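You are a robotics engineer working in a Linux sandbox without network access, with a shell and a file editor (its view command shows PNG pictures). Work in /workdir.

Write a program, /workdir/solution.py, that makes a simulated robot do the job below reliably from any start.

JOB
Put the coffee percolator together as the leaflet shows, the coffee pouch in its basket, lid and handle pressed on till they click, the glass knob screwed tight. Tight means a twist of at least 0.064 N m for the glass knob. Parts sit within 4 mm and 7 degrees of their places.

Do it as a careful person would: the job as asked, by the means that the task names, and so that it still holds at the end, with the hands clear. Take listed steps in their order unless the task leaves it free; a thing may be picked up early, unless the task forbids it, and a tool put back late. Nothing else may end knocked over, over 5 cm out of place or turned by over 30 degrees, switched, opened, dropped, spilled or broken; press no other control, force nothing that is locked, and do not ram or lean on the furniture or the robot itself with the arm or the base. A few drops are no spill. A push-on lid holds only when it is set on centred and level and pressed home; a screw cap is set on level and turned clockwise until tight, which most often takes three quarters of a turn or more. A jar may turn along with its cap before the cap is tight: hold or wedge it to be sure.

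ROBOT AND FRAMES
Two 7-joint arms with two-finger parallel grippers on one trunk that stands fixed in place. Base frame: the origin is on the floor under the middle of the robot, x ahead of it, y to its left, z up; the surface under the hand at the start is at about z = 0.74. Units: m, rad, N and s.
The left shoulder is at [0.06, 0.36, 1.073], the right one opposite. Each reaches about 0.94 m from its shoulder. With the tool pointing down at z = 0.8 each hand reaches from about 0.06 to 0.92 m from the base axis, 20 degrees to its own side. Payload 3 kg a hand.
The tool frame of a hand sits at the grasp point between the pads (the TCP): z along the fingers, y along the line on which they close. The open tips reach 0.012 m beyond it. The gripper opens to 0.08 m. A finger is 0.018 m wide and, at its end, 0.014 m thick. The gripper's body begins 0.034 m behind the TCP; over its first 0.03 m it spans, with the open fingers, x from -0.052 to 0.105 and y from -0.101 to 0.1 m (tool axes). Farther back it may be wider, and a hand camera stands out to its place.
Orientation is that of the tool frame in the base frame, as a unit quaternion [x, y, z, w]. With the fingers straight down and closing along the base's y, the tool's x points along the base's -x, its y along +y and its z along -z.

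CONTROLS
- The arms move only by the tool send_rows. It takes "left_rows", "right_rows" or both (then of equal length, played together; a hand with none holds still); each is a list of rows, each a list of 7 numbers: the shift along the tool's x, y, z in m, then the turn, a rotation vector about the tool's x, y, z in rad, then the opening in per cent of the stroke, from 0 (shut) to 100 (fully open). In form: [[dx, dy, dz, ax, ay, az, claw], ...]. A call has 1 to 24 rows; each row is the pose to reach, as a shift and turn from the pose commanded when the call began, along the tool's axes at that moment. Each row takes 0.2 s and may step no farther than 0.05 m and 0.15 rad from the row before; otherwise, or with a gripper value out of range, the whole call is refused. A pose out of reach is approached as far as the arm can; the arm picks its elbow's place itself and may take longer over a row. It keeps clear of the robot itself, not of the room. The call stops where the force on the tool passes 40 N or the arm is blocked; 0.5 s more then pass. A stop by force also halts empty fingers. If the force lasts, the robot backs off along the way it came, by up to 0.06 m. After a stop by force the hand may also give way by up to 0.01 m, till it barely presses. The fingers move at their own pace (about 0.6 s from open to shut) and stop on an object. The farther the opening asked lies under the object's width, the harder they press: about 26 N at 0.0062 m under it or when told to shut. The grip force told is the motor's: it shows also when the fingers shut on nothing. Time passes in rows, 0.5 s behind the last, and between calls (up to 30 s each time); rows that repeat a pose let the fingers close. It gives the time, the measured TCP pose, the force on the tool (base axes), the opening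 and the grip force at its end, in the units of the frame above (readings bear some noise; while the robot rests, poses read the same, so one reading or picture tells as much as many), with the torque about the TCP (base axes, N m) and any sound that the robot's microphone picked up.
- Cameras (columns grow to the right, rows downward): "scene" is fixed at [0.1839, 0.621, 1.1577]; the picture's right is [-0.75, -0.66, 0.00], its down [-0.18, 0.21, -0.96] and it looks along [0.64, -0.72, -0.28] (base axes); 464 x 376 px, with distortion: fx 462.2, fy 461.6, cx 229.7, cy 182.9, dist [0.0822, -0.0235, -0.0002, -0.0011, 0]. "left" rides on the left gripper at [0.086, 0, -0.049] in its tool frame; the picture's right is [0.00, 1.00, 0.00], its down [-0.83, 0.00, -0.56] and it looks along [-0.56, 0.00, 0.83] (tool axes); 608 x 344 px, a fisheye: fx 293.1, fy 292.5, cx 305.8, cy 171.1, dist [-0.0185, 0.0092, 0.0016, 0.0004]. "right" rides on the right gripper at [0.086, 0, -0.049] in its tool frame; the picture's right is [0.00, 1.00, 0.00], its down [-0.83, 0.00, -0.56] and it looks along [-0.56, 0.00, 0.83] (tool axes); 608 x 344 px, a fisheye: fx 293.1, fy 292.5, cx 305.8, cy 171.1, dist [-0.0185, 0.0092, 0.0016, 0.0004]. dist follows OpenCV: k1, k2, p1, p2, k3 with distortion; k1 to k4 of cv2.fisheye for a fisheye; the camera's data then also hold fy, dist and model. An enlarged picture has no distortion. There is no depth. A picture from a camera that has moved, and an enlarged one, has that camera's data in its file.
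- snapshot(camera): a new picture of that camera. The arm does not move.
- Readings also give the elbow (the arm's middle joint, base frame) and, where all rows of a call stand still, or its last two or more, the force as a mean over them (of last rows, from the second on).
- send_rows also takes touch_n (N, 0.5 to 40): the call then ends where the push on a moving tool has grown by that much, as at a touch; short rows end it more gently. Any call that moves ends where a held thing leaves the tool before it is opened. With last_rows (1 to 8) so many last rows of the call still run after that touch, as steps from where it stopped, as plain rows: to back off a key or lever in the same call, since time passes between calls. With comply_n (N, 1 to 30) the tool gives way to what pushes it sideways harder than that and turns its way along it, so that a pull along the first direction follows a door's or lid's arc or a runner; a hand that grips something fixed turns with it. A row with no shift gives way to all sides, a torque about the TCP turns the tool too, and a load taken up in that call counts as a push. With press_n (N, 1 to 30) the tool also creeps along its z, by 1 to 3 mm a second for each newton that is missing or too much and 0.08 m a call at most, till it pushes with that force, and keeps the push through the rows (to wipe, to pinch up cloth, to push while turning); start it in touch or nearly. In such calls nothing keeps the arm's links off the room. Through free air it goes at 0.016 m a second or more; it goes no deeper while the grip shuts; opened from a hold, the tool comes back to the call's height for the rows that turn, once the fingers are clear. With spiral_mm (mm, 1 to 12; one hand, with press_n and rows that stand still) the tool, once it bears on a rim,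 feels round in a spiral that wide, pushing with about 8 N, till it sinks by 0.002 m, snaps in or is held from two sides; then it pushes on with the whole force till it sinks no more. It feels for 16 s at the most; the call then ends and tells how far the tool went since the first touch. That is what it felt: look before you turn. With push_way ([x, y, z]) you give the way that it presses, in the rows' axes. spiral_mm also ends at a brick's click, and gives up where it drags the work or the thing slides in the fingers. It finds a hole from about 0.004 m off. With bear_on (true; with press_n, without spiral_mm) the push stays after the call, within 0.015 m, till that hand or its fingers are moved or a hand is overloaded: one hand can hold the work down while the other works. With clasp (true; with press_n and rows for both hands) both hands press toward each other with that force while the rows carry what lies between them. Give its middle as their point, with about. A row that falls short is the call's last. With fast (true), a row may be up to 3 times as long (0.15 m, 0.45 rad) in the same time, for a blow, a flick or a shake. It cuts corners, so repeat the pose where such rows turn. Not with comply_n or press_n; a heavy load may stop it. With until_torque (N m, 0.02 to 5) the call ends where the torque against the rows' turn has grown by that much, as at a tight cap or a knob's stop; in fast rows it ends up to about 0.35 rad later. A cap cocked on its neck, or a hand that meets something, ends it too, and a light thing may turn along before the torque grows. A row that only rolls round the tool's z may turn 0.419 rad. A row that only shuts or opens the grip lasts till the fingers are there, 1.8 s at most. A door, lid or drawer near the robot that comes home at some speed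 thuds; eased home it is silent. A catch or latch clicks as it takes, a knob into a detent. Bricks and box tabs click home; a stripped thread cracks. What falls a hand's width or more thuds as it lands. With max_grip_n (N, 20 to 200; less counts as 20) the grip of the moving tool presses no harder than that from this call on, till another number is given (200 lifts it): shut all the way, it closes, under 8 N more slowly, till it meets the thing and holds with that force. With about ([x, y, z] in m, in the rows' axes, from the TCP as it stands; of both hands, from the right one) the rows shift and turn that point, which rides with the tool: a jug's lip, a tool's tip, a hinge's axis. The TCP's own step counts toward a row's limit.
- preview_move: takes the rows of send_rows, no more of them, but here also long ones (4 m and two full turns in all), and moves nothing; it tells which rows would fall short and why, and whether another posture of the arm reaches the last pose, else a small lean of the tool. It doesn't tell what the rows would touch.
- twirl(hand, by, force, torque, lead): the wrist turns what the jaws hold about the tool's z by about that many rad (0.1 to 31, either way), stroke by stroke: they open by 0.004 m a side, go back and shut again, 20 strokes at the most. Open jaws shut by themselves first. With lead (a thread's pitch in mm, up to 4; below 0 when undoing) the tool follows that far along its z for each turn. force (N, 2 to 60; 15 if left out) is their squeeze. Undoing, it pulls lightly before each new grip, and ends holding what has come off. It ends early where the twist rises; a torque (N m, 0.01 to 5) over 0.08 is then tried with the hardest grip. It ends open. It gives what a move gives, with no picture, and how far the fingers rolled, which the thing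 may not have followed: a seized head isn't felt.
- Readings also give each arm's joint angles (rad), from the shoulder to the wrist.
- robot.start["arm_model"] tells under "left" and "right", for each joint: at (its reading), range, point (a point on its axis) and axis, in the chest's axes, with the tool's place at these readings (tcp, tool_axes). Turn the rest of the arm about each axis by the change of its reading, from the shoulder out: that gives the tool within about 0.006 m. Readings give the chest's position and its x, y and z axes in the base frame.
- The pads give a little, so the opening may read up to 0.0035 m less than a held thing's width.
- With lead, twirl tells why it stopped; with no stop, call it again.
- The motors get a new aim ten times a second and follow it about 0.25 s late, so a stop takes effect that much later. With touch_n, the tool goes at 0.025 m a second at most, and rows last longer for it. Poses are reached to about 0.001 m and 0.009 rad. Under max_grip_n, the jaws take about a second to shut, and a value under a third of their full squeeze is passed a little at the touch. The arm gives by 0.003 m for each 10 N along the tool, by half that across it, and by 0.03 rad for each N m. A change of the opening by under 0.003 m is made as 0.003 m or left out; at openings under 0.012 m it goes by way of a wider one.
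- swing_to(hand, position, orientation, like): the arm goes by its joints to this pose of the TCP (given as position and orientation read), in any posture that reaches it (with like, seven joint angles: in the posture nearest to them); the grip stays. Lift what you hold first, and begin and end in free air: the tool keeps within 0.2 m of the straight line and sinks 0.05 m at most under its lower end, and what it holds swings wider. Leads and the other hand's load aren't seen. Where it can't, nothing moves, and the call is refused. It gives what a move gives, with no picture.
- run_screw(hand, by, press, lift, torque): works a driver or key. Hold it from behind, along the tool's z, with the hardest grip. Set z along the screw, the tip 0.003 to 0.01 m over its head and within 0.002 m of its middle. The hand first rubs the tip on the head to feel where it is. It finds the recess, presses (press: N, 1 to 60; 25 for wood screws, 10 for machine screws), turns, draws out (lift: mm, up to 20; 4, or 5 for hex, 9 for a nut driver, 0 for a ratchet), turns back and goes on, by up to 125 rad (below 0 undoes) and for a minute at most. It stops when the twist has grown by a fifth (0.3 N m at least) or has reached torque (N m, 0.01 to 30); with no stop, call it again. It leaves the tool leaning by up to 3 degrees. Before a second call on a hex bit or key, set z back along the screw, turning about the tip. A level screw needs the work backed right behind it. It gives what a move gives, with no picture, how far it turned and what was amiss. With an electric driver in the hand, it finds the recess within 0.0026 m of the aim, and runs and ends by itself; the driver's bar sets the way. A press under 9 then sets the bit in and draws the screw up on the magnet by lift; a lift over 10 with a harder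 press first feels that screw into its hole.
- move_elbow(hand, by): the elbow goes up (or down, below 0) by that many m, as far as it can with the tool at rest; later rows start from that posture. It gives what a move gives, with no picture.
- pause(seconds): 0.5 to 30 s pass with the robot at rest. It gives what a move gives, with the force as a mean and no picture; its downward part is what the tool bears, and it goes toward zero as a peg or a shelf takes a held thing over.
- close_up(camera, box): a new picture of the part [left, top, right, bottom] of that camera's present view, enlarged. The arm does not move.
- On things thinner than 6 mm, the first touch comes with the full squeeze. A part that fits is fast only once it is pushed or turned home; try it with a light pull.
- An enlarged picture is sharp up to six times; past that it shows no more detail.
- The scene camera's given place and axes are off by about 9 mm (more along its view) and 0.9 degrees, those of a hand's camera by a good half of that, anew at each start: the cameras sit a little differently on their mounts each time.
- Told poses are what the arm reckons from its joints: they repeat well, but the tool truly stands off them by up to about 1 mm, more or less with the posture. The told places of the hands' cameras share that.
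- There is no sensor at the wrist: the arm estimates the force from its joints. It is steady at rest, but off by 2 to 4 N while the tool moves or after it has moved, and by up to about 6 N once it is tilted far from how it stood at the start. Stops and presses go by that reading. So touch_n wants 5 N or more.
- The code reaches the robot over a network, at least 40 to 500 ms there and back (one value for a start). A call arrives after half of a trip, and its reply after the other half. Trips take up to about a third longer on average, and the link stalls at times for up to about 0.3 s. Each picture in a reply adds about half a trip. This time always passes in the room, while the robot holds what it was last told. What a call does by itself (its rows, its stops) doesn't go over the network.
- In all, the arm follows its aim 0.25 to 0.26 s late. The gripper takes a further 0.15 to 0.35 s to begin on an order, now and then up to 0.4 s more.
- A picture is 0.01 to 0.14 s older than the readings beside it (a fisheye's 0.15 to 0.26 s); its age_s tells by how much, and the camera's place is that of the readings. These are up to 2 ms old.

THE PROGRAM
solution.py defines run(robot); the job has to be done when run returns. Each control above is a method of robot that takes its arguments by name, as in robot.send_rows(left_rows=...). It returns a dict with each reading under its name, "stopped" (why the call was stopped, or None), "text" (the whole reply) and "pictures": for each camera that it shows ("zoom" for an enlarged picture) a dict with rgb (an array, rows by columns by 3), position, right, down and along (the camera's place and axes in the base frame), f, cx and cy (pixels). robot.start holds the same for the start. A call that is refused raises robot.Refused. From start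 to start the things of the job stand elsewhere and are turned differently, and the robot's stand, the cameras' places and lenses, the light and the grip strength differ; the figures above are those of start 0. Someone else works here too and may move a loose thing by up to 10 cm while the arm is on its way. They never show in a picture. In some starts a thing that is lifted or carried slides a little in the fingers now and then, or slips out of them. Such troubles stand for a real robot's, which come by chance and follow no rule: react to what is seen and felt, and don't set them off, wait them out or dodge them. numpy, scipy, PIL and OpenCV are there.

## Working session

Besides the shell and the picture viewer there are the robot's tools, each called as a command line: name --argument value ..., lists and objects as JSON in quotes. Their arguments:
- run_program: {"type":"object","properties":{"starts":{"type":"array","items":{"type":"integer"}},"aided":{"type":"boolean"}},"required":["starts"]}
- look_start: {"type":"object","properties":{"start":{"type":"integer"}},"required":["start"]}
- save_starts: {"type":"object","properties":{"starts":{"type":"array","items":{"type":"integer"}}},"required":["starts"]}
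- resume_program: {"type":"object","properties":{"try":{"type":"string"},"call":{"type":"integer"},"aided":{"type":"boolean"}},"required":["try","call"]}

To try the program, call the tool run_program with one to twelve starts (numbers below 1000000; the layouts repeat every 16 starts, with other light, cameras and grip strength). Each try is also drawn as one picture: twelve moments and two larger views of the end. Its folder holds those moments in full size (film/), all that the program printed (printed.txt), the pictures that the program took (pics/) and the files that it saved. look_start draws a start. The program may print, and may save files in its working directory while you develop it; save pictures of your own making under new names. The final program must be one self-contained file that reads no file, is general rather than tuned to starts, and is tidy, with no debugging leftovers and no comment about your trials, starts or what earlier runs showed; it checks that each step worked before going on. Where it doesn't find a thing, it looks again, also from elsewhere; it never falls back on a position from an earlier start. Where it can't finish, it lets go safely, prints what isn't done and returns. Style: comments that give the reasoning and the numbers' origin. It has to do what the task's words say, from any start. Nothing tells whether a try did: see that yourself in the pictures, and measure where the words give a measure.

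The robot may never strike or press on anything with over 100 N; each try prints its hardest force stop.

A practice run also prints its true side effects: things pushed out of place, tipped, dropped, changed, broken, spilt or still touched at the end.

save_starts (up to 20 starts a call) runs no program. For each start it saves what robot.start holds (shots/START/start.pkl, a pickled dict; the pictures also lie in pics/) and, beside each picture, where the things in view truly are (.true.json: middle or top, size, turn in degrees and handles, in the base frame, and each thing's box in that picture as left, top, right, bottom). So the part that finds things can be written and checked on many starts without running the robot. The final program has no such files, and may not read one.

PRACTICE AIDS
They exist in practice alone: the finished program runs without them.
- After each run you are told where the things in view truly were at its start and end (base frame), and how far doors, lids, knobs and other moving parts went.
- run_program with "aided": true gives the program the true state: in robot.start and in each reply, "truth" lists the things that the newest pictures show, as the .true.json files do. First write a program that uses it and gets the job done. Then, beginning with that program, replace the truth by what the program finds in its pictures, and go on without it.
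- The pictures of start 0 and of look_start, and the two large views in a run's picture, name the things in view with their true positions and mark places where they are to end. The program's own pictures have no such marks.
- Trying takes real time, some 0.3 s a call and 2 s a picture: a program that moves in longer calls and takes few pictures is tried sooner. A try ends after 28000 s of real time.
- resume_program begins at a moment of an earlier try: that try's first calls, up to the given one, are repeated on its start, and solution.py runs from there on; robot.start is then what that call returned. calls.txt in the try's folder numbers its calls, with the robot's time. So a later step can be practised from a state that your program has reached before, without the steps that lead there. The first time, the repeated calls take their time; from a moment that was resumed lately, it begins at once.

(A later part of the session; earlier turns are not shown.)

```bash
cd /workdir && cat build.sh rep.sh && cat src/a_head.py src/b_vision.py
```

```text
#!/bin/bash
# build.sh [dev]: join the modules into solution.py
cd /workdir; cat src/[a-y]_*.py > solution.py; [ "$1" = dev ] && cat src/z_dev.py >> solution.py; python3 -m py_compile solution.py && wc -l solution.py
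#!/bin/bash
# rep.sh RUN [regex]: the main lines of each start of a run
for d in /workdir/runs/$1_*; do echo "##### $d"; grep -E "${2:-Trouble|Traceback|Error|Mishap|seated .* False|doesn|END|thud|TRUE|lowered|set down}" $d/dev.txt | cut -c1-${3:-200}; done
"""Put the coffee percolator together.

The leaflet's order is: stem into the well of the pot, then spring, basket, pouch and spreader
plate down the stem, lid pressed on, knob screwed into the lid, handle pressed onto its pin.

Every part is round, so each is described by its cross-section and found by laying the edges of
that shape over the pictures of the hand cameras. Each part is measured three times: on the
table to grip it, in the fingers to aim it, and in its place to check it.

Units are m, rad and N in the base frame, except where a table says mm.
"""
from copy import copy
from dataclasses import dataclass, replace
from functools import cached_property, lru_cache
from itertools import product

import cv2
import numpy as np
from scipy.optimize import least_squares
from scipy.spatial.transform import Rotation

MM = 0.001
TABLE = 0.74  # height of the table top, from the task
UP = np.array([0.0, 0.0, 1.0])
SKIN = 5 * MM  # spacing of the points that stand for a surface when room is checked


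def unit(v):
    return v / (np.linalg.norm(v, axis=-1, keepdims=True) + 1e-12)


def turn(vector):
    """The matrix of a rotation vector."""
    return Rotation.from_rotvec(vector).as_matrix()


def heading(angle):
    """The level unit vector at this angle from the base's x."""
    return np.array([np.cos(angle), np.sin(angle), 0.0])


def sloping(angle, slope):
    return np.cos(slope) * heading(angle) + np.sin(slope) * UP


def bearing(v):
    return float(np.arctan2(v[1], v[0]))


def wrap(angle):
    return (angle + np.pi) % (2 * np.pi) - np.pi


def gap(a, b):
    """The level distance between points."""
    return np.linalg.norm(np.asarray(a)[..., :2] - np.asarray(b)[..., :2], axis=-1)


def at_height(point, z):
    return np.array([point[0], point[1], z])


def square_to(axis):
    """Two unit vectors that make a right-handed frame with the axis."""
    first = unit(np.cross(np.eye(3)[np.argmin(np.abs(axis))], axis))
    return first, np.cross(axis, first)


def ring(radius, height, count):
    return np.array([radius * heading(2 * np.pi * k / count) + height * UP for k in range(count)])


def grid(spans, step):
    """Shifts in steps over a box with these half sizes."""
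    lines = [np.arange(-round(span / step), round(span / step) + 1) * step for span in spans]
    return np.stack(np.meshgrid(*lines, indexing="ij"), axis=-1).reshape(-1, len(spans))


# The part of the table's plane that the hands can reach, in steps of 3 mm.
TABLE_SPOTS = np.array([0.74, -0.12, TABLE]) + grid((0.24, 0.58, 0), 3 * MM)


@dataclass(frozen=True)
class Place:
    """Where a round part is: the middle of its foot, the way its axis points, and how well
    that matched the picture (0 to 1)."""
    foot: np.ndarray
    axis: np.ndarray
    match: float = 0.0

    def frame(self):
        return np.column_stack([*square_to(self.axis), self.axis])

    def along(self, distance):
        return self.foot + distance * self.axis

    def moved(self, shift):
        return replace(self, foot=self.foot + shift)

    def lies(self):
        return self.axis[2] < 0.7


# ---------------------------------------------------------------------------------- shapes


class Lathe:
    """A solid of revolution, given by its cross-section: (radius, height) in mm, out along the
    bottom, up the outside, in over the top and down the bore. Flutes, coils or folds take the
    true edges up to rough mm from it."""

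    CELL = 0.25 * MM

    def __init__(self, *section, rough=0.3):
        self.section, self.rough = np.array(section, float) * MM, rough * MM
        self.radius, self.height = self.section.max(axis=0)
        solid = np.zeros((int(self.height / self.CELL) + 5, int(self.radius / self.CELL) + 5), np.uint8)
        cv2.fillPoly(solid, [np.round(self.section / self.CELL + [0, 2]).astype(np.int32)], 1)
        # Shaved by a cell, so that a point on the surface doesn't hide itself.
        self.solid = cv2.erode(solid, np.ones((3, 3), np.uint8)) > 0
        self.sides = np.roll(self.section, -1, axis=0) - self.section
        self.normals = unit(self.sides[:, ::-1] * [1, -1])
        outline = np.vstack([np.linspace(corner, corner + side, int(np.linalg.norm(side) / SKIN) + 1, endpoint=False)
                             for corner, side in zip(self.section, self.sides)])
        self.skin = np.vstack([ring(r, z, int(2 * np.pi * r / SKIN) + 1) for r, z in outline])

    def hides(self, place, points, eye):
        """Which of the points this solid hides from the eye."""
        frame = place.frame()
        start = (points - place.foot) @ frame
        way = unit(eye - points) @ frame
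        # Each ray is followed through the ball round the solid.
        ball = np.hypot(self.radius, self.height / 2)
        entry = np.maximum(0.7 * MM, ((self.height / 2 * UP - start) * way).sum(axis=1) - ball)
        steps = entry[:, None] + np.arange(0, 2 * ball, 0.8 * MM)
        x, y, z = (start[:, k, None] + way[:, k, None] * steps for k in range(3))
        rows = np.clip(z / self.CELL + 2.5, 0, self.solid.shape[0] - 1).astype(int)
        columns = np.minimum(np.hypot(x, y) / self.CELL + 0.5, self.solid.shape[1] - 1).astype(int)
        return self.solid[rows, columns].any(axis=1)

    def surface(self, place):
        return place.foot + self.skin @ place.frame().T

    def screen(self, place):
        return lambda points, eye: self.hides(place, points, eye)

    def edges(self, place, eye, spacing):
        """Points on the edges that show from the eye, and the edges' directions there."""
        frame = place.frame()
        ex, ey, ez = (eye - place.foot) @ frame
        out, toward = np.hypot(ex, ey) + 1e-9, np.arctan2(ey, ex)
        points, ways = [], []
        for k, (r, z) in enumerate(self.section):
            before, after = self.normals[k - 1], self.normals[k]
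            if r > 0 and before[0] * after[1] > before[1] * after[0]:
                # A corner that stands out of the section is a circle. A sharp one always shows
                # as an edge, a blunt one only where the surface turns away from the eye.
                count = max(12, int(2 * np.pi * r / spacing))
                angle = toward + (np.arange(count) + 0.5) * 2 * np.pi / count
                sight = np.column_stack([out * np.cos(angle - toward) - r, np.full(count, ez - z)])
                first, second = sight @ before > 0, sight @ after > 0
                angle = angle[(first | second) if before @ after < 0.6 else (first != second)]
                points.append(np.column_stack([r * np.cos(angle), r * np.sin(angle), 0 * angle + z]))
                ways.append(np.column_stack([-np.sin(angle), np.cos(angle), 0 * angle]))
            if after[0] > 0.05:
                # An outward side is a cone, whose outline is two straight lines.
                cosine = (r - after[1] * (ez - z) / after[0]) / out
                count = int(np.linalg.norm(self.sides[k]) / spacing + 0.5)
                if abs(cosine) < 1 and count:
                    line = self.section[k] + (np.arange(count)[:, None] + 0.5) / count * self.sides[k]
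                    for angle in toward + np.array([-1, 1]) * np.arccos(cosine):
                        plane = np.array([heading(angle), UP])
                        points.append(line @ plane)
                        ways.append(np.tile(unit(self.sides[k]) @ plane, (count, 1)))
        points, ways = place.foot + np.vstack(points) @ frame.T, np.vstack(ways) @ frame.T
        shown = ~self.hides(place, points, eye)
        return points[shown], ways[shown]


# -------------------------------------------------------------------------------- pictures


def sample(image, pixels):
    """The image's values at these pixels; zero outside it."""
    shape = pixels.shape[:-1]
    flat = np.clip(pixels.reshape(-1, 2), -9, 9999).astype(np.float32)
    # OpenCV's remap takes fewer than 32768 points a row.
    padded = np.vstack([flat, np.zeros((-len(flat) % 256 + 256, 2), np.float32)]).reshape(-1, 256, 2)
    values = cv2.remap(image, padded, None, cv2.INTER_LINEAR)
    return values.reshape(-1, *image.shape[2:])[:len(flat)].reshape(shape + image.shape[2:])


def disc(radius):
    return cv2.getStructuringElement(cv2.MORPH_ELLIPSE, (2 * round(radius) + 1,) * 2)


class View:
    """An enlarged picture, which is a plain pinhole's, the place of its camera, and the screen
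    that its own hand makes. A screen tells which of some points it hides from an eye."""

    # A step in the logarithm of the light of this much a pixel counts as half an edge. The
    # wood's grain and the soft shadows stay well under it.
    EDGE = 0.03

    def __init__(self, picture, mount, hand):
        self.picture, self.hand, self.focal = picture, hand, picture["f"]
        self.centre = np.array([picture["cx"], picture["cy"]])
        self.remount(mount)
        # With logarithms, an edge counts as much in the dark pot as in the sun.
        self.light = np.log(cv2.GaussianBlur(picture["rgb"].astype(np.float32), (0, 0), 0.8) + 10)
        dx, dy = (cv2.Sobel(self.light, -1, k, 1 - k, scale=1 / 8) for k in (1, 0))
        self.slopes = np.dstack([(dx * dx).mean(2), (dx * dy).mean(2), (dy * dy).mean(2)])
        self.fields = {}

    def remount(self, mount):
        """Correct the camera's told place by a shift and a turn along its own axes."""
        told = np.array([self.picture[k] for k in ("right", "down", "along")])
        self.eye = self.picture["position"] + mount[:3] @ told
        self.axes = turn(mount[3:]).T @ told

    def pixels(self, points):
        local = (points - self.eye) @ self.axes.T
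        return self.centre + self.focal * local[..., :2] / np.maximum(local[..., 2:], 1e-3)

    def pixel_size(self, point):
        return max((point - self.eye) @ self.axes[2], 0.03) / self.focal

    def shows(self, points):
        pixels = self.pixels(points)
        inside = ((pixels > 2) & (pixels < np.array(self.light.shape[1::-1]) - 3)).all(axis=-1)
        return inside & ~self.hand(points, self.eye)

    @cached_property
    def colours(self):
        """Each pixel's brightness, warmth (red over blue) and redness (red over green), as
        logarithms less the table's. That takes out the light and the camera's colour cast.
        Brightness is taken against the pixels round about, which takes out the shadows too."""
        red, green, blue = cv2.split(self.light)
        light = (red + green + blue) / 3
        around = cv2.medianBlur((light * 40).astype(np.uint8), 91) / np.float32(40)
        table = self.pixels(TABLE_SPOTS[self.shows(TABLE_SPOTS)])
        return [plane - np.median(sample(plane, table)) for plane in (light - around, red - blue, red - green)]

    def silhouette(self, skin):
        """A mask of the pixels that a thing with this skin covers."""
        mask = np.zeros(self.light.shape[:2], np.float32)
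        x, y = np.round(self.pixels(skin)).astype(int).T
        inside = (x >= 0) & (y >= 0) & (x < mask.shape[1]) & (y < mask.shape[0])
        mask[y[inside], x[inside]] = 1
        return cv2.erode(cv2.dilate(mask, disc(12)), disc(10))

    def across(self, points, ways):
        """In the picture, the unit normals of edges that run these ways."""
        run = unit(self.pixels(points + MM * ways) - self.pixels(points))
        return run[:, ::-1] * [1, -1]

    def field(self, blur):
        """Each pixel's edge as a vector at twice its angle and at most 1 long, smeared over
        about blur pixels. Along a line it adds up; on dots and noise it cancels."""
        blur = max(1, round(blur))
        if blur not in self.fields:
            xx, xy, yy = cv2.split(self.slopes)
            field = np.dstack([xx - yy, 2 * xy]) / (xx + yy + self.EDGE ** 2)[..., None]
            field = cv2.GaussianBlur(field, (0, 0), blur) * np.hypot(1, blur / 1.5)
            self.fields[blur] = field / np.maximum(1, np.linalg.norm(field, axis=2, keepdims=True))
        return self.fields[blur]

    def support(self, points, ways, shifts, step):
        """For each shift of these edges, how well the picture bears them out (0 to 1)."""
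        nx, ny = self.across(points, ways).T
        field = self.field(0.5 * step / self.pixel_size(points.mean(axis=0)))
        found = sample(field, self.pixels(points + shifts[:, None]))
        return (found[..., 0] * (nx * nx - ny * ny) + found[..., 1] * 2 * nx * ny).mean(axis=1)

    def nearest_edges(self, points, ways, reach):
        """For each point, the best edge of its direction within reach pixels: where it is, its
        normal, and its strength (0 for none)."""
        pixels, normals = self.pixels(points), self.across(points, ways)
        offsets = np.arange(-np.ceil(reach) - 1, np.ceil(reach) + 1.5)
        xx, xy, yy = np.moveaxis(sample(self.slopes, pixels[:, None] + offsets[:, None] * normals[:, None]), 2, 0)
        nx, ny = normals[:, :1], normals[:, 1:]
        energy = np.maximum(xx * nx * nx + 2 * xy * nx * ny + yy * ny * ny, 0)
        strength = energy / (energy + self.EDGE ** 2) * (energy > 0.8 * (xx + yy))
        left, middle, right = (np.sqrt(energy[:, k:len(offsets) - 2 + k]) for k in range(3))
        peak = (middle >= left) & (middle > right)
        offsets = offsets[1:-1] + peak * 0.5 * (right - left) / np.where(peak, 2 * middle - left - right, 1)
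        strength = strength[:, 1:-1] * peak
        pick = np.arange(len(points)), np.argmax(strength * np.exp(-(offsets / reach) ** 2), axis=1)
        return pixels + offsets[pick][:, None] * normals, normals, strength[pick]


def visible_edges(view, shape, place, spacing, screens):
    points, ways = shape.edges(place, view.eye, spacing)
    shown = view.shows(points)
    for screen in screens:
        shown &= ~screen(points, view.eye)
    return points[shown], ways[shown]


def fit(views, shape, place, slack, lean=0.0, screens=(), reach=2 * MM):
    """Move the shape from a place that is right within about reach till its edges lie on those
    in the views. slack (x, y, z) and lean tell how far it can truly be off in each way; zero
    holds it. The result's match is the share of its edges that were found."""
    slack = np.array([*slack, lean, lean]) + 1e-9
    first, sideways = place, np.array(square_to(place.axis))
    middle = first.along(shape.height / 2)

    def moved(change):
        spin = turn(change[3:] @ sideways)
        return lambda points: middle + change[:3] + (points - middle) @ spin.T

    change, match = np.zeros(5), 0.0
    for share in (1, 0.7, 0.5, 0.3, 0.15, 0, 0):
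        rows, misses, hits = [np.diag(1 / slack)], [-change / slack], []
        for view in views:
            size = view.pixel_size(middle)
            points, ways = visible_edges(view, shape, place, 5 * size, screens)
            if len(points) < 12:
                continue
            span = max(1.8, max(share * reach, 1.5 * shape.rough) / size)
            found, normals, strength = view.nearest_edges(points, ways, span)
            miss = ((found - view.pixels(points)) * normals).sum(axis=1)
            # Neighbouring points share their errors, so each counts as good to 2 pixels only.
            weight = np.sqrt(strength / (1 + (miss / (0.4 * span)) ** 2)) / 2
            slopes = [((view.pixels(moved(nudge)(points)) - view.pixels(points)) * normals).sum(axis=1) / 1e-5
                      for nudge in 1e-5 * np.eye(5)]
            rows.append(np.column_stack(slopes) * weight[:, None])
            misses.append(miss * weight)
            hits.append(np.sqrt(strength) * (np.abs(miss) < max(1.0, shape.rough / size)))
        if not hits:
            return replace(first, match=0.0)
        change = change + slack * np.linalg.lstsq(np.vstack(rows) * slack, np.concatenate(misses), rcond=None)[0]
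        place = Place(moved(change)(first.foot), turn(change[3:] @ sideways) @ first.axis)
        match = float(np.concatenate(hits).mean())
    return replace(place, match=match)


def locate(views, shape, place, spans, lean=0.0, screens=()):
    """Find the shape within spans (x, y, z) of the place: try a grid of shifts, a finer one
    round each of the best few, and fit from there. Several are followed up because the two
    edges of a thin wall are easily taken for each other."""
    spacing = (shape.radius + shape.height) / 20
    edges = [(view, *visible_edges(view, shape, place, spacing, screens)) for view in views]

    def scores(shifts, step):
        return sum((view.support(points, ways, shifts, step) for view, points, ways in edges if len(points)),
                   np.zeros(len(shifts)))

    step = max(1.2 * MM, max(spans) / 10)
    coarse = grid(spans, step)
    fine = grid(np.minimum(spans, step), step / 3)
    remaining, results = scores(coarse, step), []
    while len(results) < 4 and remaining.max() > -1:
        shift = coarse[np.argmax(remaining)]
        remaining[np.linalg.norm(coarse - shift, axis=1) < 1.9 * step] = -1
        shift = shift + fine[np.argmax(scores(shift + fine, step / 3))]
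        results.append(fit(views, shape, place.moved(shift), spans, lean, screens,
                           reach=step / 2 + lean * (shape.radius + shape.height / 2)))
    return max(results, key=lambda result: result.match)


def calibrate(views, shape, place, screens):
    """The camera's error on its mount, and the place of a shape that it saw from all sides: only
    with the right mount do the views agree on that place. Also gives how far they still differ."""
    mount, spans = np.zeros(6), (0.015, 0.015, 0.01)
    top = shape.height * UP
    for _ in range(3):
        seen = []
        for view in views:
            view.remount(mount)
            found = locate([view], shape, place, spans, screens=screens)
            seen.append(view.axes @ (found.foot + top - view.eye))

        def misses(guess):
            for view in views:
                view.remount(guess[:6])
            apart = [view.eye + point @ view.axes - top - at_height(guess[6:], TABLE) for view, point in zip(views, seen)]
            # A view is good to about 0.3 mm; the task puts the mount's error at 5 mm and 0.009 rad.
            return np.concatenate([np.ravel(apart) / (0.3 * MM), guess[:3] / (5 * MM), guess[3:6] / 0.009])

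        best = least_squares(misses, [*mount, *place.foot[:2]], x_scale=MM, loss="soft_l1")
        mount, place, spans = best.x[:6], Place(at_height(best.x[6:], TABLE), UP), (3 * MM,) * 3
    return mount, place, np.abs(best.fun[:-6]).max() * 0.3 * MM
```

```bash
cd /workdir && cat src/c_parts.py src/d_hands.py
```

```text
# ----------------------------------------------------------------------------------- parts


# Colours as View.colours gives them; the limits lie about halfway between part and table.
def blue(light, warmth, redness):
    return warmth < -0.9


def cool(light, warmth, redness):
    return warmth < -0.16


def pale(light, warmth, redness):
    return (warmth < -0.16) & (warmth > -0.9) & (light > -0.8)


def dark(light, warmth, redness):
    return (light < -0.4) & (warmth < 0) & (warmth > -0.9)


def brown(light, warmth, redness):
    return (light < -0.3) & (redness > -0.03)


@dataclass(frozen=True, eq=False)
class Part:
    """Lengths are measured on the parts."""
    name: str
    shape: Lathe
    colour: object  # tells its colour from the table's ...
    face: tuple     # ... on this circle (radius and height in mm)
    grip: float     # height of the TCP over its foot: low enough to hold, with the tips clear
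    width: float    # across that grip
    seat: float     # height of its foot over the pot's once it is in place
    lying: tuple = ()  # if it can lie on its side: the slope of its axis then, and its grip


POT = Part("pot", Lathe((0, 0), (55, 0), (56, 3), (49.6, 136), (48.7, 138), (46.35, 138), (53, 4), (0, 4)),
           cool, (30, 138), grip=0.128, width=0.003, seat=0.0)
STEM = Part("stem", Lathe((0, 0), (25.3, 0), (26, 3.3), (4, 18.3), (4, 59), (8.7, 59), (9, 62.3), (4, 62.3), (4, 141),
                          (2.9, 142), (0, 142)),
            pale, (16, 10), grip=0.132, width=0.008, seat=0.004, lying=(-0.158, 0.08))
SPRING = Part("spring", Lathe((5.9, 0.7), (7.9, 0.7), (7.9, 17), (5.9, 17), rough=0.7),
              dark, (4, 11), grip=0.014, width=0.016, seat=0.066, lying=(0.0, 0.0085))
BASKET = Part("basket", Lathe((4.5, 0), (39.2, 0), (40.8, 1.7), (42.5, 40), (40.4, 40), (39, 2), (7, 2), (7, 33),
                              (6.3, 34), (4.5, 34)),
              pale, (24, 38), grip=0.032, width=0.014, seat=0.084)
POUCH = Part("pouch", Lathe((9, 0), (25.3, 0), (30.4, 9), (30.2, 13), (26, 26), (11.6, 26), (8.5, 21), rough=1.0),
             pale, (18, 26), grip=0.017, width=0.059, seat=0.087)
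PLATE = Part("plate", Lathe((4.5, 0), (43.4, 0), (43.5, 2), (8, 2), (8, 15.3), (7.3, 16), (4.5, 16)),
             pale, (28, 2), grip=0.017, width=0.016, seat=0.124)
LID = Part("lid", Lathe((43.8, 0), (45.2, 0), (45.8, 7), (49.9, 7), (50, 9), (48.8, 9.6), (16, 20), (16, 32),
                        (10.8, 32), (10.8, 16), (44, 7)),
           blue, (33, 15), grip=0.034, width=0.032, seat=0.131)
KNOB = Part("knob", Lathe((0, 0), (10, 0), (10, 6.7), (16, 6.7), (16.4, 18.5), (14.5, 27), (8, 32), (0, 33), rough=0.8),
            pale, (7, 24), grip=0.021, width=0.032, seat=0.157, lying=(0.0, 0.016))
HANDLE = Part("handle", Lathe((4.5, 0), (11.5, 0), (11.6, 30), (12.7, 65), (12.1, 78.5), (9.2, 91), (0, 91), (0, 30),
                              (4.5, 30), rough=0.4),
              brown, (4, 45), grip=0.065, width=0.0255, seat=0.032, lying=(0.018, 0.065))
STEPS = (STEM, SPRING, BASKET, POUCH, PLATE, LID, KNOB, HANDLE)
# These are too small or too uneven for their size in a picture to tell how far off they are.
ROUGH = (SPRING, POUCH, KNOB)

RIM = ring(POT.shape.radius, POT.shape.height, 12)
# The handle's pin stands this far out from the pot's axis, on a bracket opposite the spout.
PIN, PIN_OUT = Lathe((0, 0), (4, 0), (4, 29), (3, 30), (0, 30)), 0.086
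# Spout, bracket and pin as tubes: distance out toward the pin, height and radius, in mm.
TUBES = (((-52, 52, 9), (-73, 69, 8), (-76, 108, 7), (-93, 130, 5)),
         ((54, 31, 8), (94, 31, 8)),
         ((86, 35, 4), (86, 62, 4)))


def tubes(pot, yaw):
    """Points along the pot's tubes when the pin faces this way, with direction and radius."""
    plane, rows = np.array([heading(yaw), UP]), []
    for tube in TUBES:
        for first, last in zip(tube, tube[1:]):
            line = np.linspace(first, last, 8) * MM
            way = unit(line[1, :2] - line[0, :2]) @ plane
            rows.append(np.column_stack([pot.foot + line[:, :2] @ plane, np.tile(way, (8, 1)), line[:, 2]]))
    return np.split(np.vstack(rows), [3, 6], axis=1)


def pot_yaw(views, pot):
    """The way the pot's pin faces: where the outlines of its tubes meet the most edges."""
    def score(view, yaw):
        centres, ways, radii = tubes(pot, yaw)
        sideways = radii * unit(np.cross(ways, view.eye - centres))
        points, ways = np.vstack([centres - sideways, centres + sideways]), np.vstack([ways, ways])
        shown = view.shows(points) & ~POT.shape.hides(pot, points, view.eye)
        if not shown.any():
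            return 0.0
        return shown.sum() * view.support(points[shown], ways[shown], np.zeros((1, 3)), 3 * MM)[0]

    return max(np.radians(np.arange(-180, 180, 2)), key=lambda yaw: sum(score(view, yaw) for view in views))


def middle(part, place):
    return place.along(part.shape.height / 2)


def at_rest(part, place):
    """The measured place, put down on the table. Only the stem is long enough to lie at any
    slope, with its tip propped on something."""
    if not place.lies():
        return Place(at_height(place.foot, TABLE), UP, place.match)
    axis = place.axis if part is STEM else sloping(bearing(place.axis), part.lying[0])
    place = Place(middle(part, place) - axis * part.shape.height / 2, axis, place.match)
    return place.moved((TABLE - part.shape.surface(place)[:, 2].min()) * UP)


def resting_places(part, fallen):
    """The ways the part is laid out or, once fallen, can rest, with its middle over the origin."""
    axes = [UP] if part is not HANDLE or fallen else []
    if part is HANDLE or fallen and part.lying:
        axes += [sloping(angle, part.lying[0]) for angle in np.radians(np.arange(0, 360, 10))]
    return [at_rest(part, Place(-axis * part.shape.height / 2, axis)).moved(-TABLE * UP) for axis in axes]


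def sightings(view, part, spots, fallen):
    """The likeliest places of the part among these spots of the table, in one wide view."""
    member = part.colour(*view.colours).astype(np.float32)
    circle = ring(*np.array(part.face) * MM, 10)
    if part is HANDLE:
        circle += np.outer(np.linspace(-35, 35, len(circle)) * MM, UP)
    near = cv2.dilate(member, np.ones((5, 5)))
    peaks = []
    for rest in resting_places(part, fallen):
        face = rest.foot + circle @ rest.frame().T
        likely = spots[sample(near, view.pixels(spots + face[4])) > 0.5]
        share = sample(member, view.pixels(likely[:, None] + face)).mean(axis=1)
        likely, share = likely[share > 0.55], share[share > 0.55]
        # Within a tile of 5 cm the same edges show, so they are worked out once for it.
        tiles = np.floor(likely[:, :2] / 0.05) @ [1000, 1]
        for tile in np.unique(tiles):
            inside = tiles == tile
            centre = likely[inside].mean(axis=0)
            points, ways = part.shape.edges(rest.moved(centre), view.eye, (part.shape.radius + part.shape.height) / 14)
            scores = share[inside] * view.support(points, ways, likely[inside] - centre, 3 * MM)
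            best = scores.argmax()
            peaks.append((scores[best], share[inside][best], rest.moved(likely[inside][best])))
    found = []
    for _, share, place in sorted(peaks, key=lambda peak: -peak[0]):
        if all(gap(middle(part, place), middle(part, other)) > 0.015 for other in found):
            place = fit([view], part.shape, place, (5 * MM, 5 * MM, 4 * MM), lean=0.1 * place.lies(), reach=3 * MM)
            points, _ = part.shape.edges(place, view.eye, 3 * MM)
            found.append(replace(place, match=place.match * share * view.shows(points).mean()))
            if len(found) == 4:
                break
    return found


# ----------------------------------------------------------------------------------- hands


class Mishap(Exception):
    """A step went wrong, in a way that a new look and a new try may mend."""


# From the task: the camera's place and axes in the tool frame, and how far the tips stand out.
CAMERA = np.array([0.086, 0.0, -0.049])
CAMERA_AXES = unit(np.array([[0, 1, 0], [-0.83, 0, -0.56], [-0.56, 0, 0.83]]))
TIPS = 0.012
# From the arm's model: the wrist lies behind the TCP and off the tool's axis, and at most so
# far from the shoulder.
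WRIST_BEHIND, WRIST_ASIDE, STRETCH = 0.207, 0.088, 0.719


@dataclass(frozen=True)
class Pose:
    """Where the TCP is and how the hand is held. At yaw 0 the fingers point down with the
    camera on the robot's side. tilt swings the tips away from the camera's side, and roll
    lowers one finger. The yaw isn't wrapped, so it also tells how the wrist is wound."""
    position: np.ndarray
    yaw: float
    tilt: float = 0.0
    roll: float = 0.0

    @cached_property
    def axes(self):
        return Rotation.from_euler("ZXY", [self.yaw, self.roll, np.pi - self.tilt]).as_matrix()

    def angles(self):
        return np.array([self.yaw, self.tilt, self.roll])

    def moved(self, shift):
        return replace(self, position=self.position + shift)

    def outward(self, points):
        """Points of the tool frame in the base frame."""
        return self.position + points @ self.axes.T

    def inward(self, points):
        return (points - self.position) @ self.axes

    def putting(self, point, target):
        """The hand held like this, with this point of the tool frame at the target."""
        return self.moved(target - self.outward(point))

    def way_to(self, goal, step):
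        """Poses at even steps to the goal. Turns of 0.1 rad keep within the rows' limit, also
        in a long call about a changing axis."""
        shift, spin = goal.position - self.position, goal.angles() - self.angles()
        count = int(max(np.linalg.norm(shift) / step, np.abs(spin).sum() / 0.1)) + 1
        return [Pose(self.position + share * shift, *(self.angles() + share * spin))
                for share in np.arange(1, count + 1) / count]


def hand_boxes(opening):
    """The hand as boxes in the tool frame, each by two corners in mm. The first five, which
    are pads, fingers and palm, are those that the camera can see."""
    y = opening / 2 / MM
    return MM * np.array([[(-9, y, -9), (9, y + 15, 12)], [(-9, -y - 15, -9), (9, -y, 12)],
                          [(-11, y, -40), (11, y + 27, -9)], [(-11, -y - 27, -40), (11, -y, -9)],
                          [(-20, -104, -110), (20, 104, -35)],
                          [(-54, -16, -88), (-29, 16, -43)],  # the box behind the palm
                          [(20, -14, -100), (110, 14, -62)], [(76, -14, -75), (98, 14, -45)],  # the camera
                          [(-48, -90, -WRIST_BEHIND / MM), (48, 90, -110)]])


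@lru_cache(maxsize=None)
def hand_skin(opening):
    faces = []
    for low, high in hand_boxes(opening):
        lines = [np.linspace(a, b, int((b - a) / (2 * SKIN)) + 2) for a, b in zip(low, high)]
        points = np.array(list(product(*lines)))
        faces.append(points[(np.isclose(points, low) | np.isclose(points, high)).any(axis=1)])
    return np.vstack(faces)


def hand_screen(pose, opening):
    def hides(points, eye):
        start = pose.inward(eye)
        # Grown by 1.5 mm, lest a finger's own outline be taken for a part's.
        boxes = hand_boxes(opening)[:5, :, None] + np.array([-1.5 * MM, 1.5 * MM])[:, None, None]
        crossings = (boxes - start) / (pose.inward(points) - start + 1e-12)
        enter, leave = crossings.min(axis=1).max(axis=-1), crossings.max(axis=1).min(axis=-1)
        return ((enter < leave) & (enter < 1) & (leave > 0)).any(axis=0)
    return hides


# The under side of a ball as thick as the forearm.
FOREARM = np.vstack([ring(0.07 * np.sin(a), -0.07 * np.cos(a), int(40 * np.sin(a)) + 1)
                     for a in np.linspace(0, np.pi / 2, 9)])


class Arm:
    """One arm, its camera and what it holds."""

    def __init__(self, robot, name):
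        self.robot, self.name, self.side = robot, name, 1 if name == "left" else -1
        self.shoulder = np.array([0.06, 0.36 * self.side, 1.073])
        self.lens = robot.start["pictures"][name]
        self.mount, self.calibrated = np.zeros(6), False
        self.pose, self.opening = Pose(np.zeros(3), 0.0), 0.08
        # The part held, the pose at which it was gripped, its place and skin in the tool frame.
        self.part = self.taken = self.hold = self.load = None
        self.read(robot.start)

    def read(self, reply):
        yaw, roll, pitch = Rotation.from_quat(reply[self.name + "_orientation"]).as_euler("ZXY")
        self.pose = Pose(np.array(reply[self.name + "_position"]), self.pose.yaw + wrap(yaw - self.pose.yaw),
                         wrap(np.pi - pitch), roll)
        self.width = reply[self.name + "_width"]
        if self.part and self.width < 0.7 * self.part.width:
            part, self.part = self.part, None
            raise Mishap(f"the {part.name} is not in the fingers")

    # -- what it can reach

    def azimuth(self, point):
        return bearing(point - self.shoulder)

    def yaws(self, point):
        """The hand's yaws at a point, in steps of 15 degrees. By the arm's model the last joint
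        goes 164 degrees either way from a middle that lies 45 degrees inward."""
        return self.azimuth(point) + np.radians(-45 * self.side + np.arange(-150, 151, 15))

    def wrist(self, pose):
        behind = pose.outward(-WRIST_BEHIND * UP)
        inward = self.shoulder - behind
        return behind + WRIST_ASIDE * unit(inward - (inward @ pose.axes[:, 2]) * pose.axes[:, 2])

    def spare_reach(self, pose):
        return STRETCH - np.linalg.norm(self.wrist(pose) - self.shoulder)

    def within_reach(self, pose, spare):
        return pose.moved(min(0.0, self.spare_reach(pose) - spare) * heading(self.azimuth(pose.position)))

    def works_at(self, pot):
        """Whether it can hold the longest part upright over a pot here, with reach to spare."""
        return self.spare_reach(Pose(pot.along(0.3), 0.0)) > 0.02

    def skin(self, pose, opening):
        """Points on hand and forearm. The elbow is always up, so the straight line from the
        wrist to the shoulder is the lowest that the forearm can be."""
        wrist = self.wrist(pose)
        balls = [wrist + FOREARM + k * 0.06 * unit(self.shoulder - wrist) for k in range(4)]
        return np.vstack([pose.outward(hand_skin(round(opening, 3))), *balls])

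    def body(self, pose):
        """The same with the load."""
        if not self.part:
            return self.skin(pose, self.opening)
        return np.vstack([self.skin(pose, self.part.width), pose.outward(self.load)])

    # -- moves

    def send(self, poses, **options):
        """One call through these poses. The rows count from the measured pose while the arm
        adds them to the commanded one, so each call also takes out the error of the last."""
        rows = [[*self.pose.inward(pose.position), *Rotation.from_matrix(self.pose.axes.T @ pose.axes).as_rotvec(),
                 100 * self.opening / 0.08] for pose in poses]
        reply = self.robot.send_rows(**{self.name + "_rows": np.array(rows).tolist()}, **options)
        self.read(reply)
        return reply

    def follow(self, goals, step=0.04):
        """Go through free air by way of these poses."""
        goals, end = list(goals), goals[-1]
        for _ in range(10):
            rows, last = [], self.pose
            while goals and len(rows) < 24:
                rows += last.way_to(goals[0], step)
                last = goals.pop(0) if len(rows) <= 24 else last
            stopped = self.send(rows[:24])["stopped"]
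            if stopped:
                raise Mishap(f"the {self.name} arm stopped: {stopped}")
            if not goals and np.linalg.norm(self.pose.position - end.position) < 4 * MM:
                return
            goals = goals or [end]
        raise Mishap(f"the {self.name} arm fell short")

    def settle(self, goal, tolerance):
        """Go to a pose close by, exactly; with a load, it is its foot that counts. Play in the
        joints leaves some 0.5 mm after each move, by chance, so it may take a few tries."""
        point = self.hold.foot if self.part else np.zeros(3)
        self.follow([goal], 0.02)
        for _ in range(6):
            if gap(self.pose.outward(point), goal.outward(point)) < tolerance:
                return
            self.send([self.pose.putting(point, goal.outward(point))])

    def feel(self, z, force=8, step=4 * MM):
        """Go straight down to this height of the TCP, or till the push has grown by force. The
        reading is off by up to 4 N on the move, so less than twice that would stop on nothing."""
        rows = self.pose.way_to(replace(self.pose, position=at_height(self.pose.position, z)), step)
        for first in range(0, len(rows), 24):
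            reply = self.send(rows[first:first + 24], touch_n=force)
            if reply["stopped"]:
                break
        return reply

    def rise(self, height):
        self.follow([self.within_reach(self.pose.moved(height * UP), 0.003)], 0.02)

    def set_jaws(self, opening, **options):
        self.opening = opening
        self.send([self.pose], **options)

    def grip(self, part, place, skin):
        """Shut on the part. The soft pouch gets the lightest grip there is."""
        self.set_jaws(0.0, max_grip_n=20 if part is POUCH else 200)
        if not -0.0035 - part.width / 10 < self.width - part.width < 0.003 or self.width < 0.001:
            raise Mishap(f"the fingers shut on {self.width / MM:.0f} mm, which isn't the {part.name}")
        self.part, self.taken, self.load = part, self.pose, self.pose.inward(skin)
        self.note_hold(place)

    def note_hold(self, place):
        self.hold = Place(self.pose.inward(place.foot), place.axis @ self.pose.axes)

    def held(self, pose=None):
        pose = pose or self.pose
        return Place(pose.outward(self.hold.foot), pose.axes @ self.hold.axis)

    def upright(self, foot, yaw):
        """The pose that holds the part upright with its foot at this point."""
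        x, y, z = self.hold.axis
        return Pose(foot, yaw, np.arctan2(-x, -z), np.arcsin(y)).putting(self.hold.foot, foot)

    def release(self):
        part, self.part = self.part, None
        self.set_jaws(gape(part))

    # -- pictures

    def zoom(self, box):
        picture = self.robot.close_up(camera=self.name, box=[int(edge) for edge in box])["pictures"]["zoom"]
        return View(picture, self.mount, hand_screen(self.pose, self.width))

    def rest(self):
        """A fisheye's picture is up to 0.26 s old and the arm still swings after a move."""
        self.read(self.robot.pause(seconds=0.5))

    def look(self, points, margin):
        """An enlarged picture of these points with a margin round them."""
        x, y, z = ((self.pose.inward(points) - CAMERA) @ CAMERA_AXES.T).T
        # A fisheye puts a point as far from the picture's middle as its angle from the axis.
        pixels = self.lens["f"] * np.arctan2(np.hypot(x, y), z)[:, None] * unit(np.column_stack([x, y]))
        low, high = pixels.min(axis=0), pixels.max(axis=0)
        size = np.array(self.lens["rgb"].shape[1::-1])
        # Under 29 pixels to each side the picture would be enlarged over six times.
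        half = np.clip((high - low).max() / 2 + self.lens["f"] * margin / z.mean(), 29, size.min() / 2)
        centre = np.clip((low + high) / 2 + [self.lens["cx"], self.lens["cy"]], half, size - half)
        return self.zoom([*(centre - half), *(centre + half)])


def gape(part):
    """How far the jaws open round a part: 8 mm to each side."""
    return min(0.08, part.width + 0.016)
```

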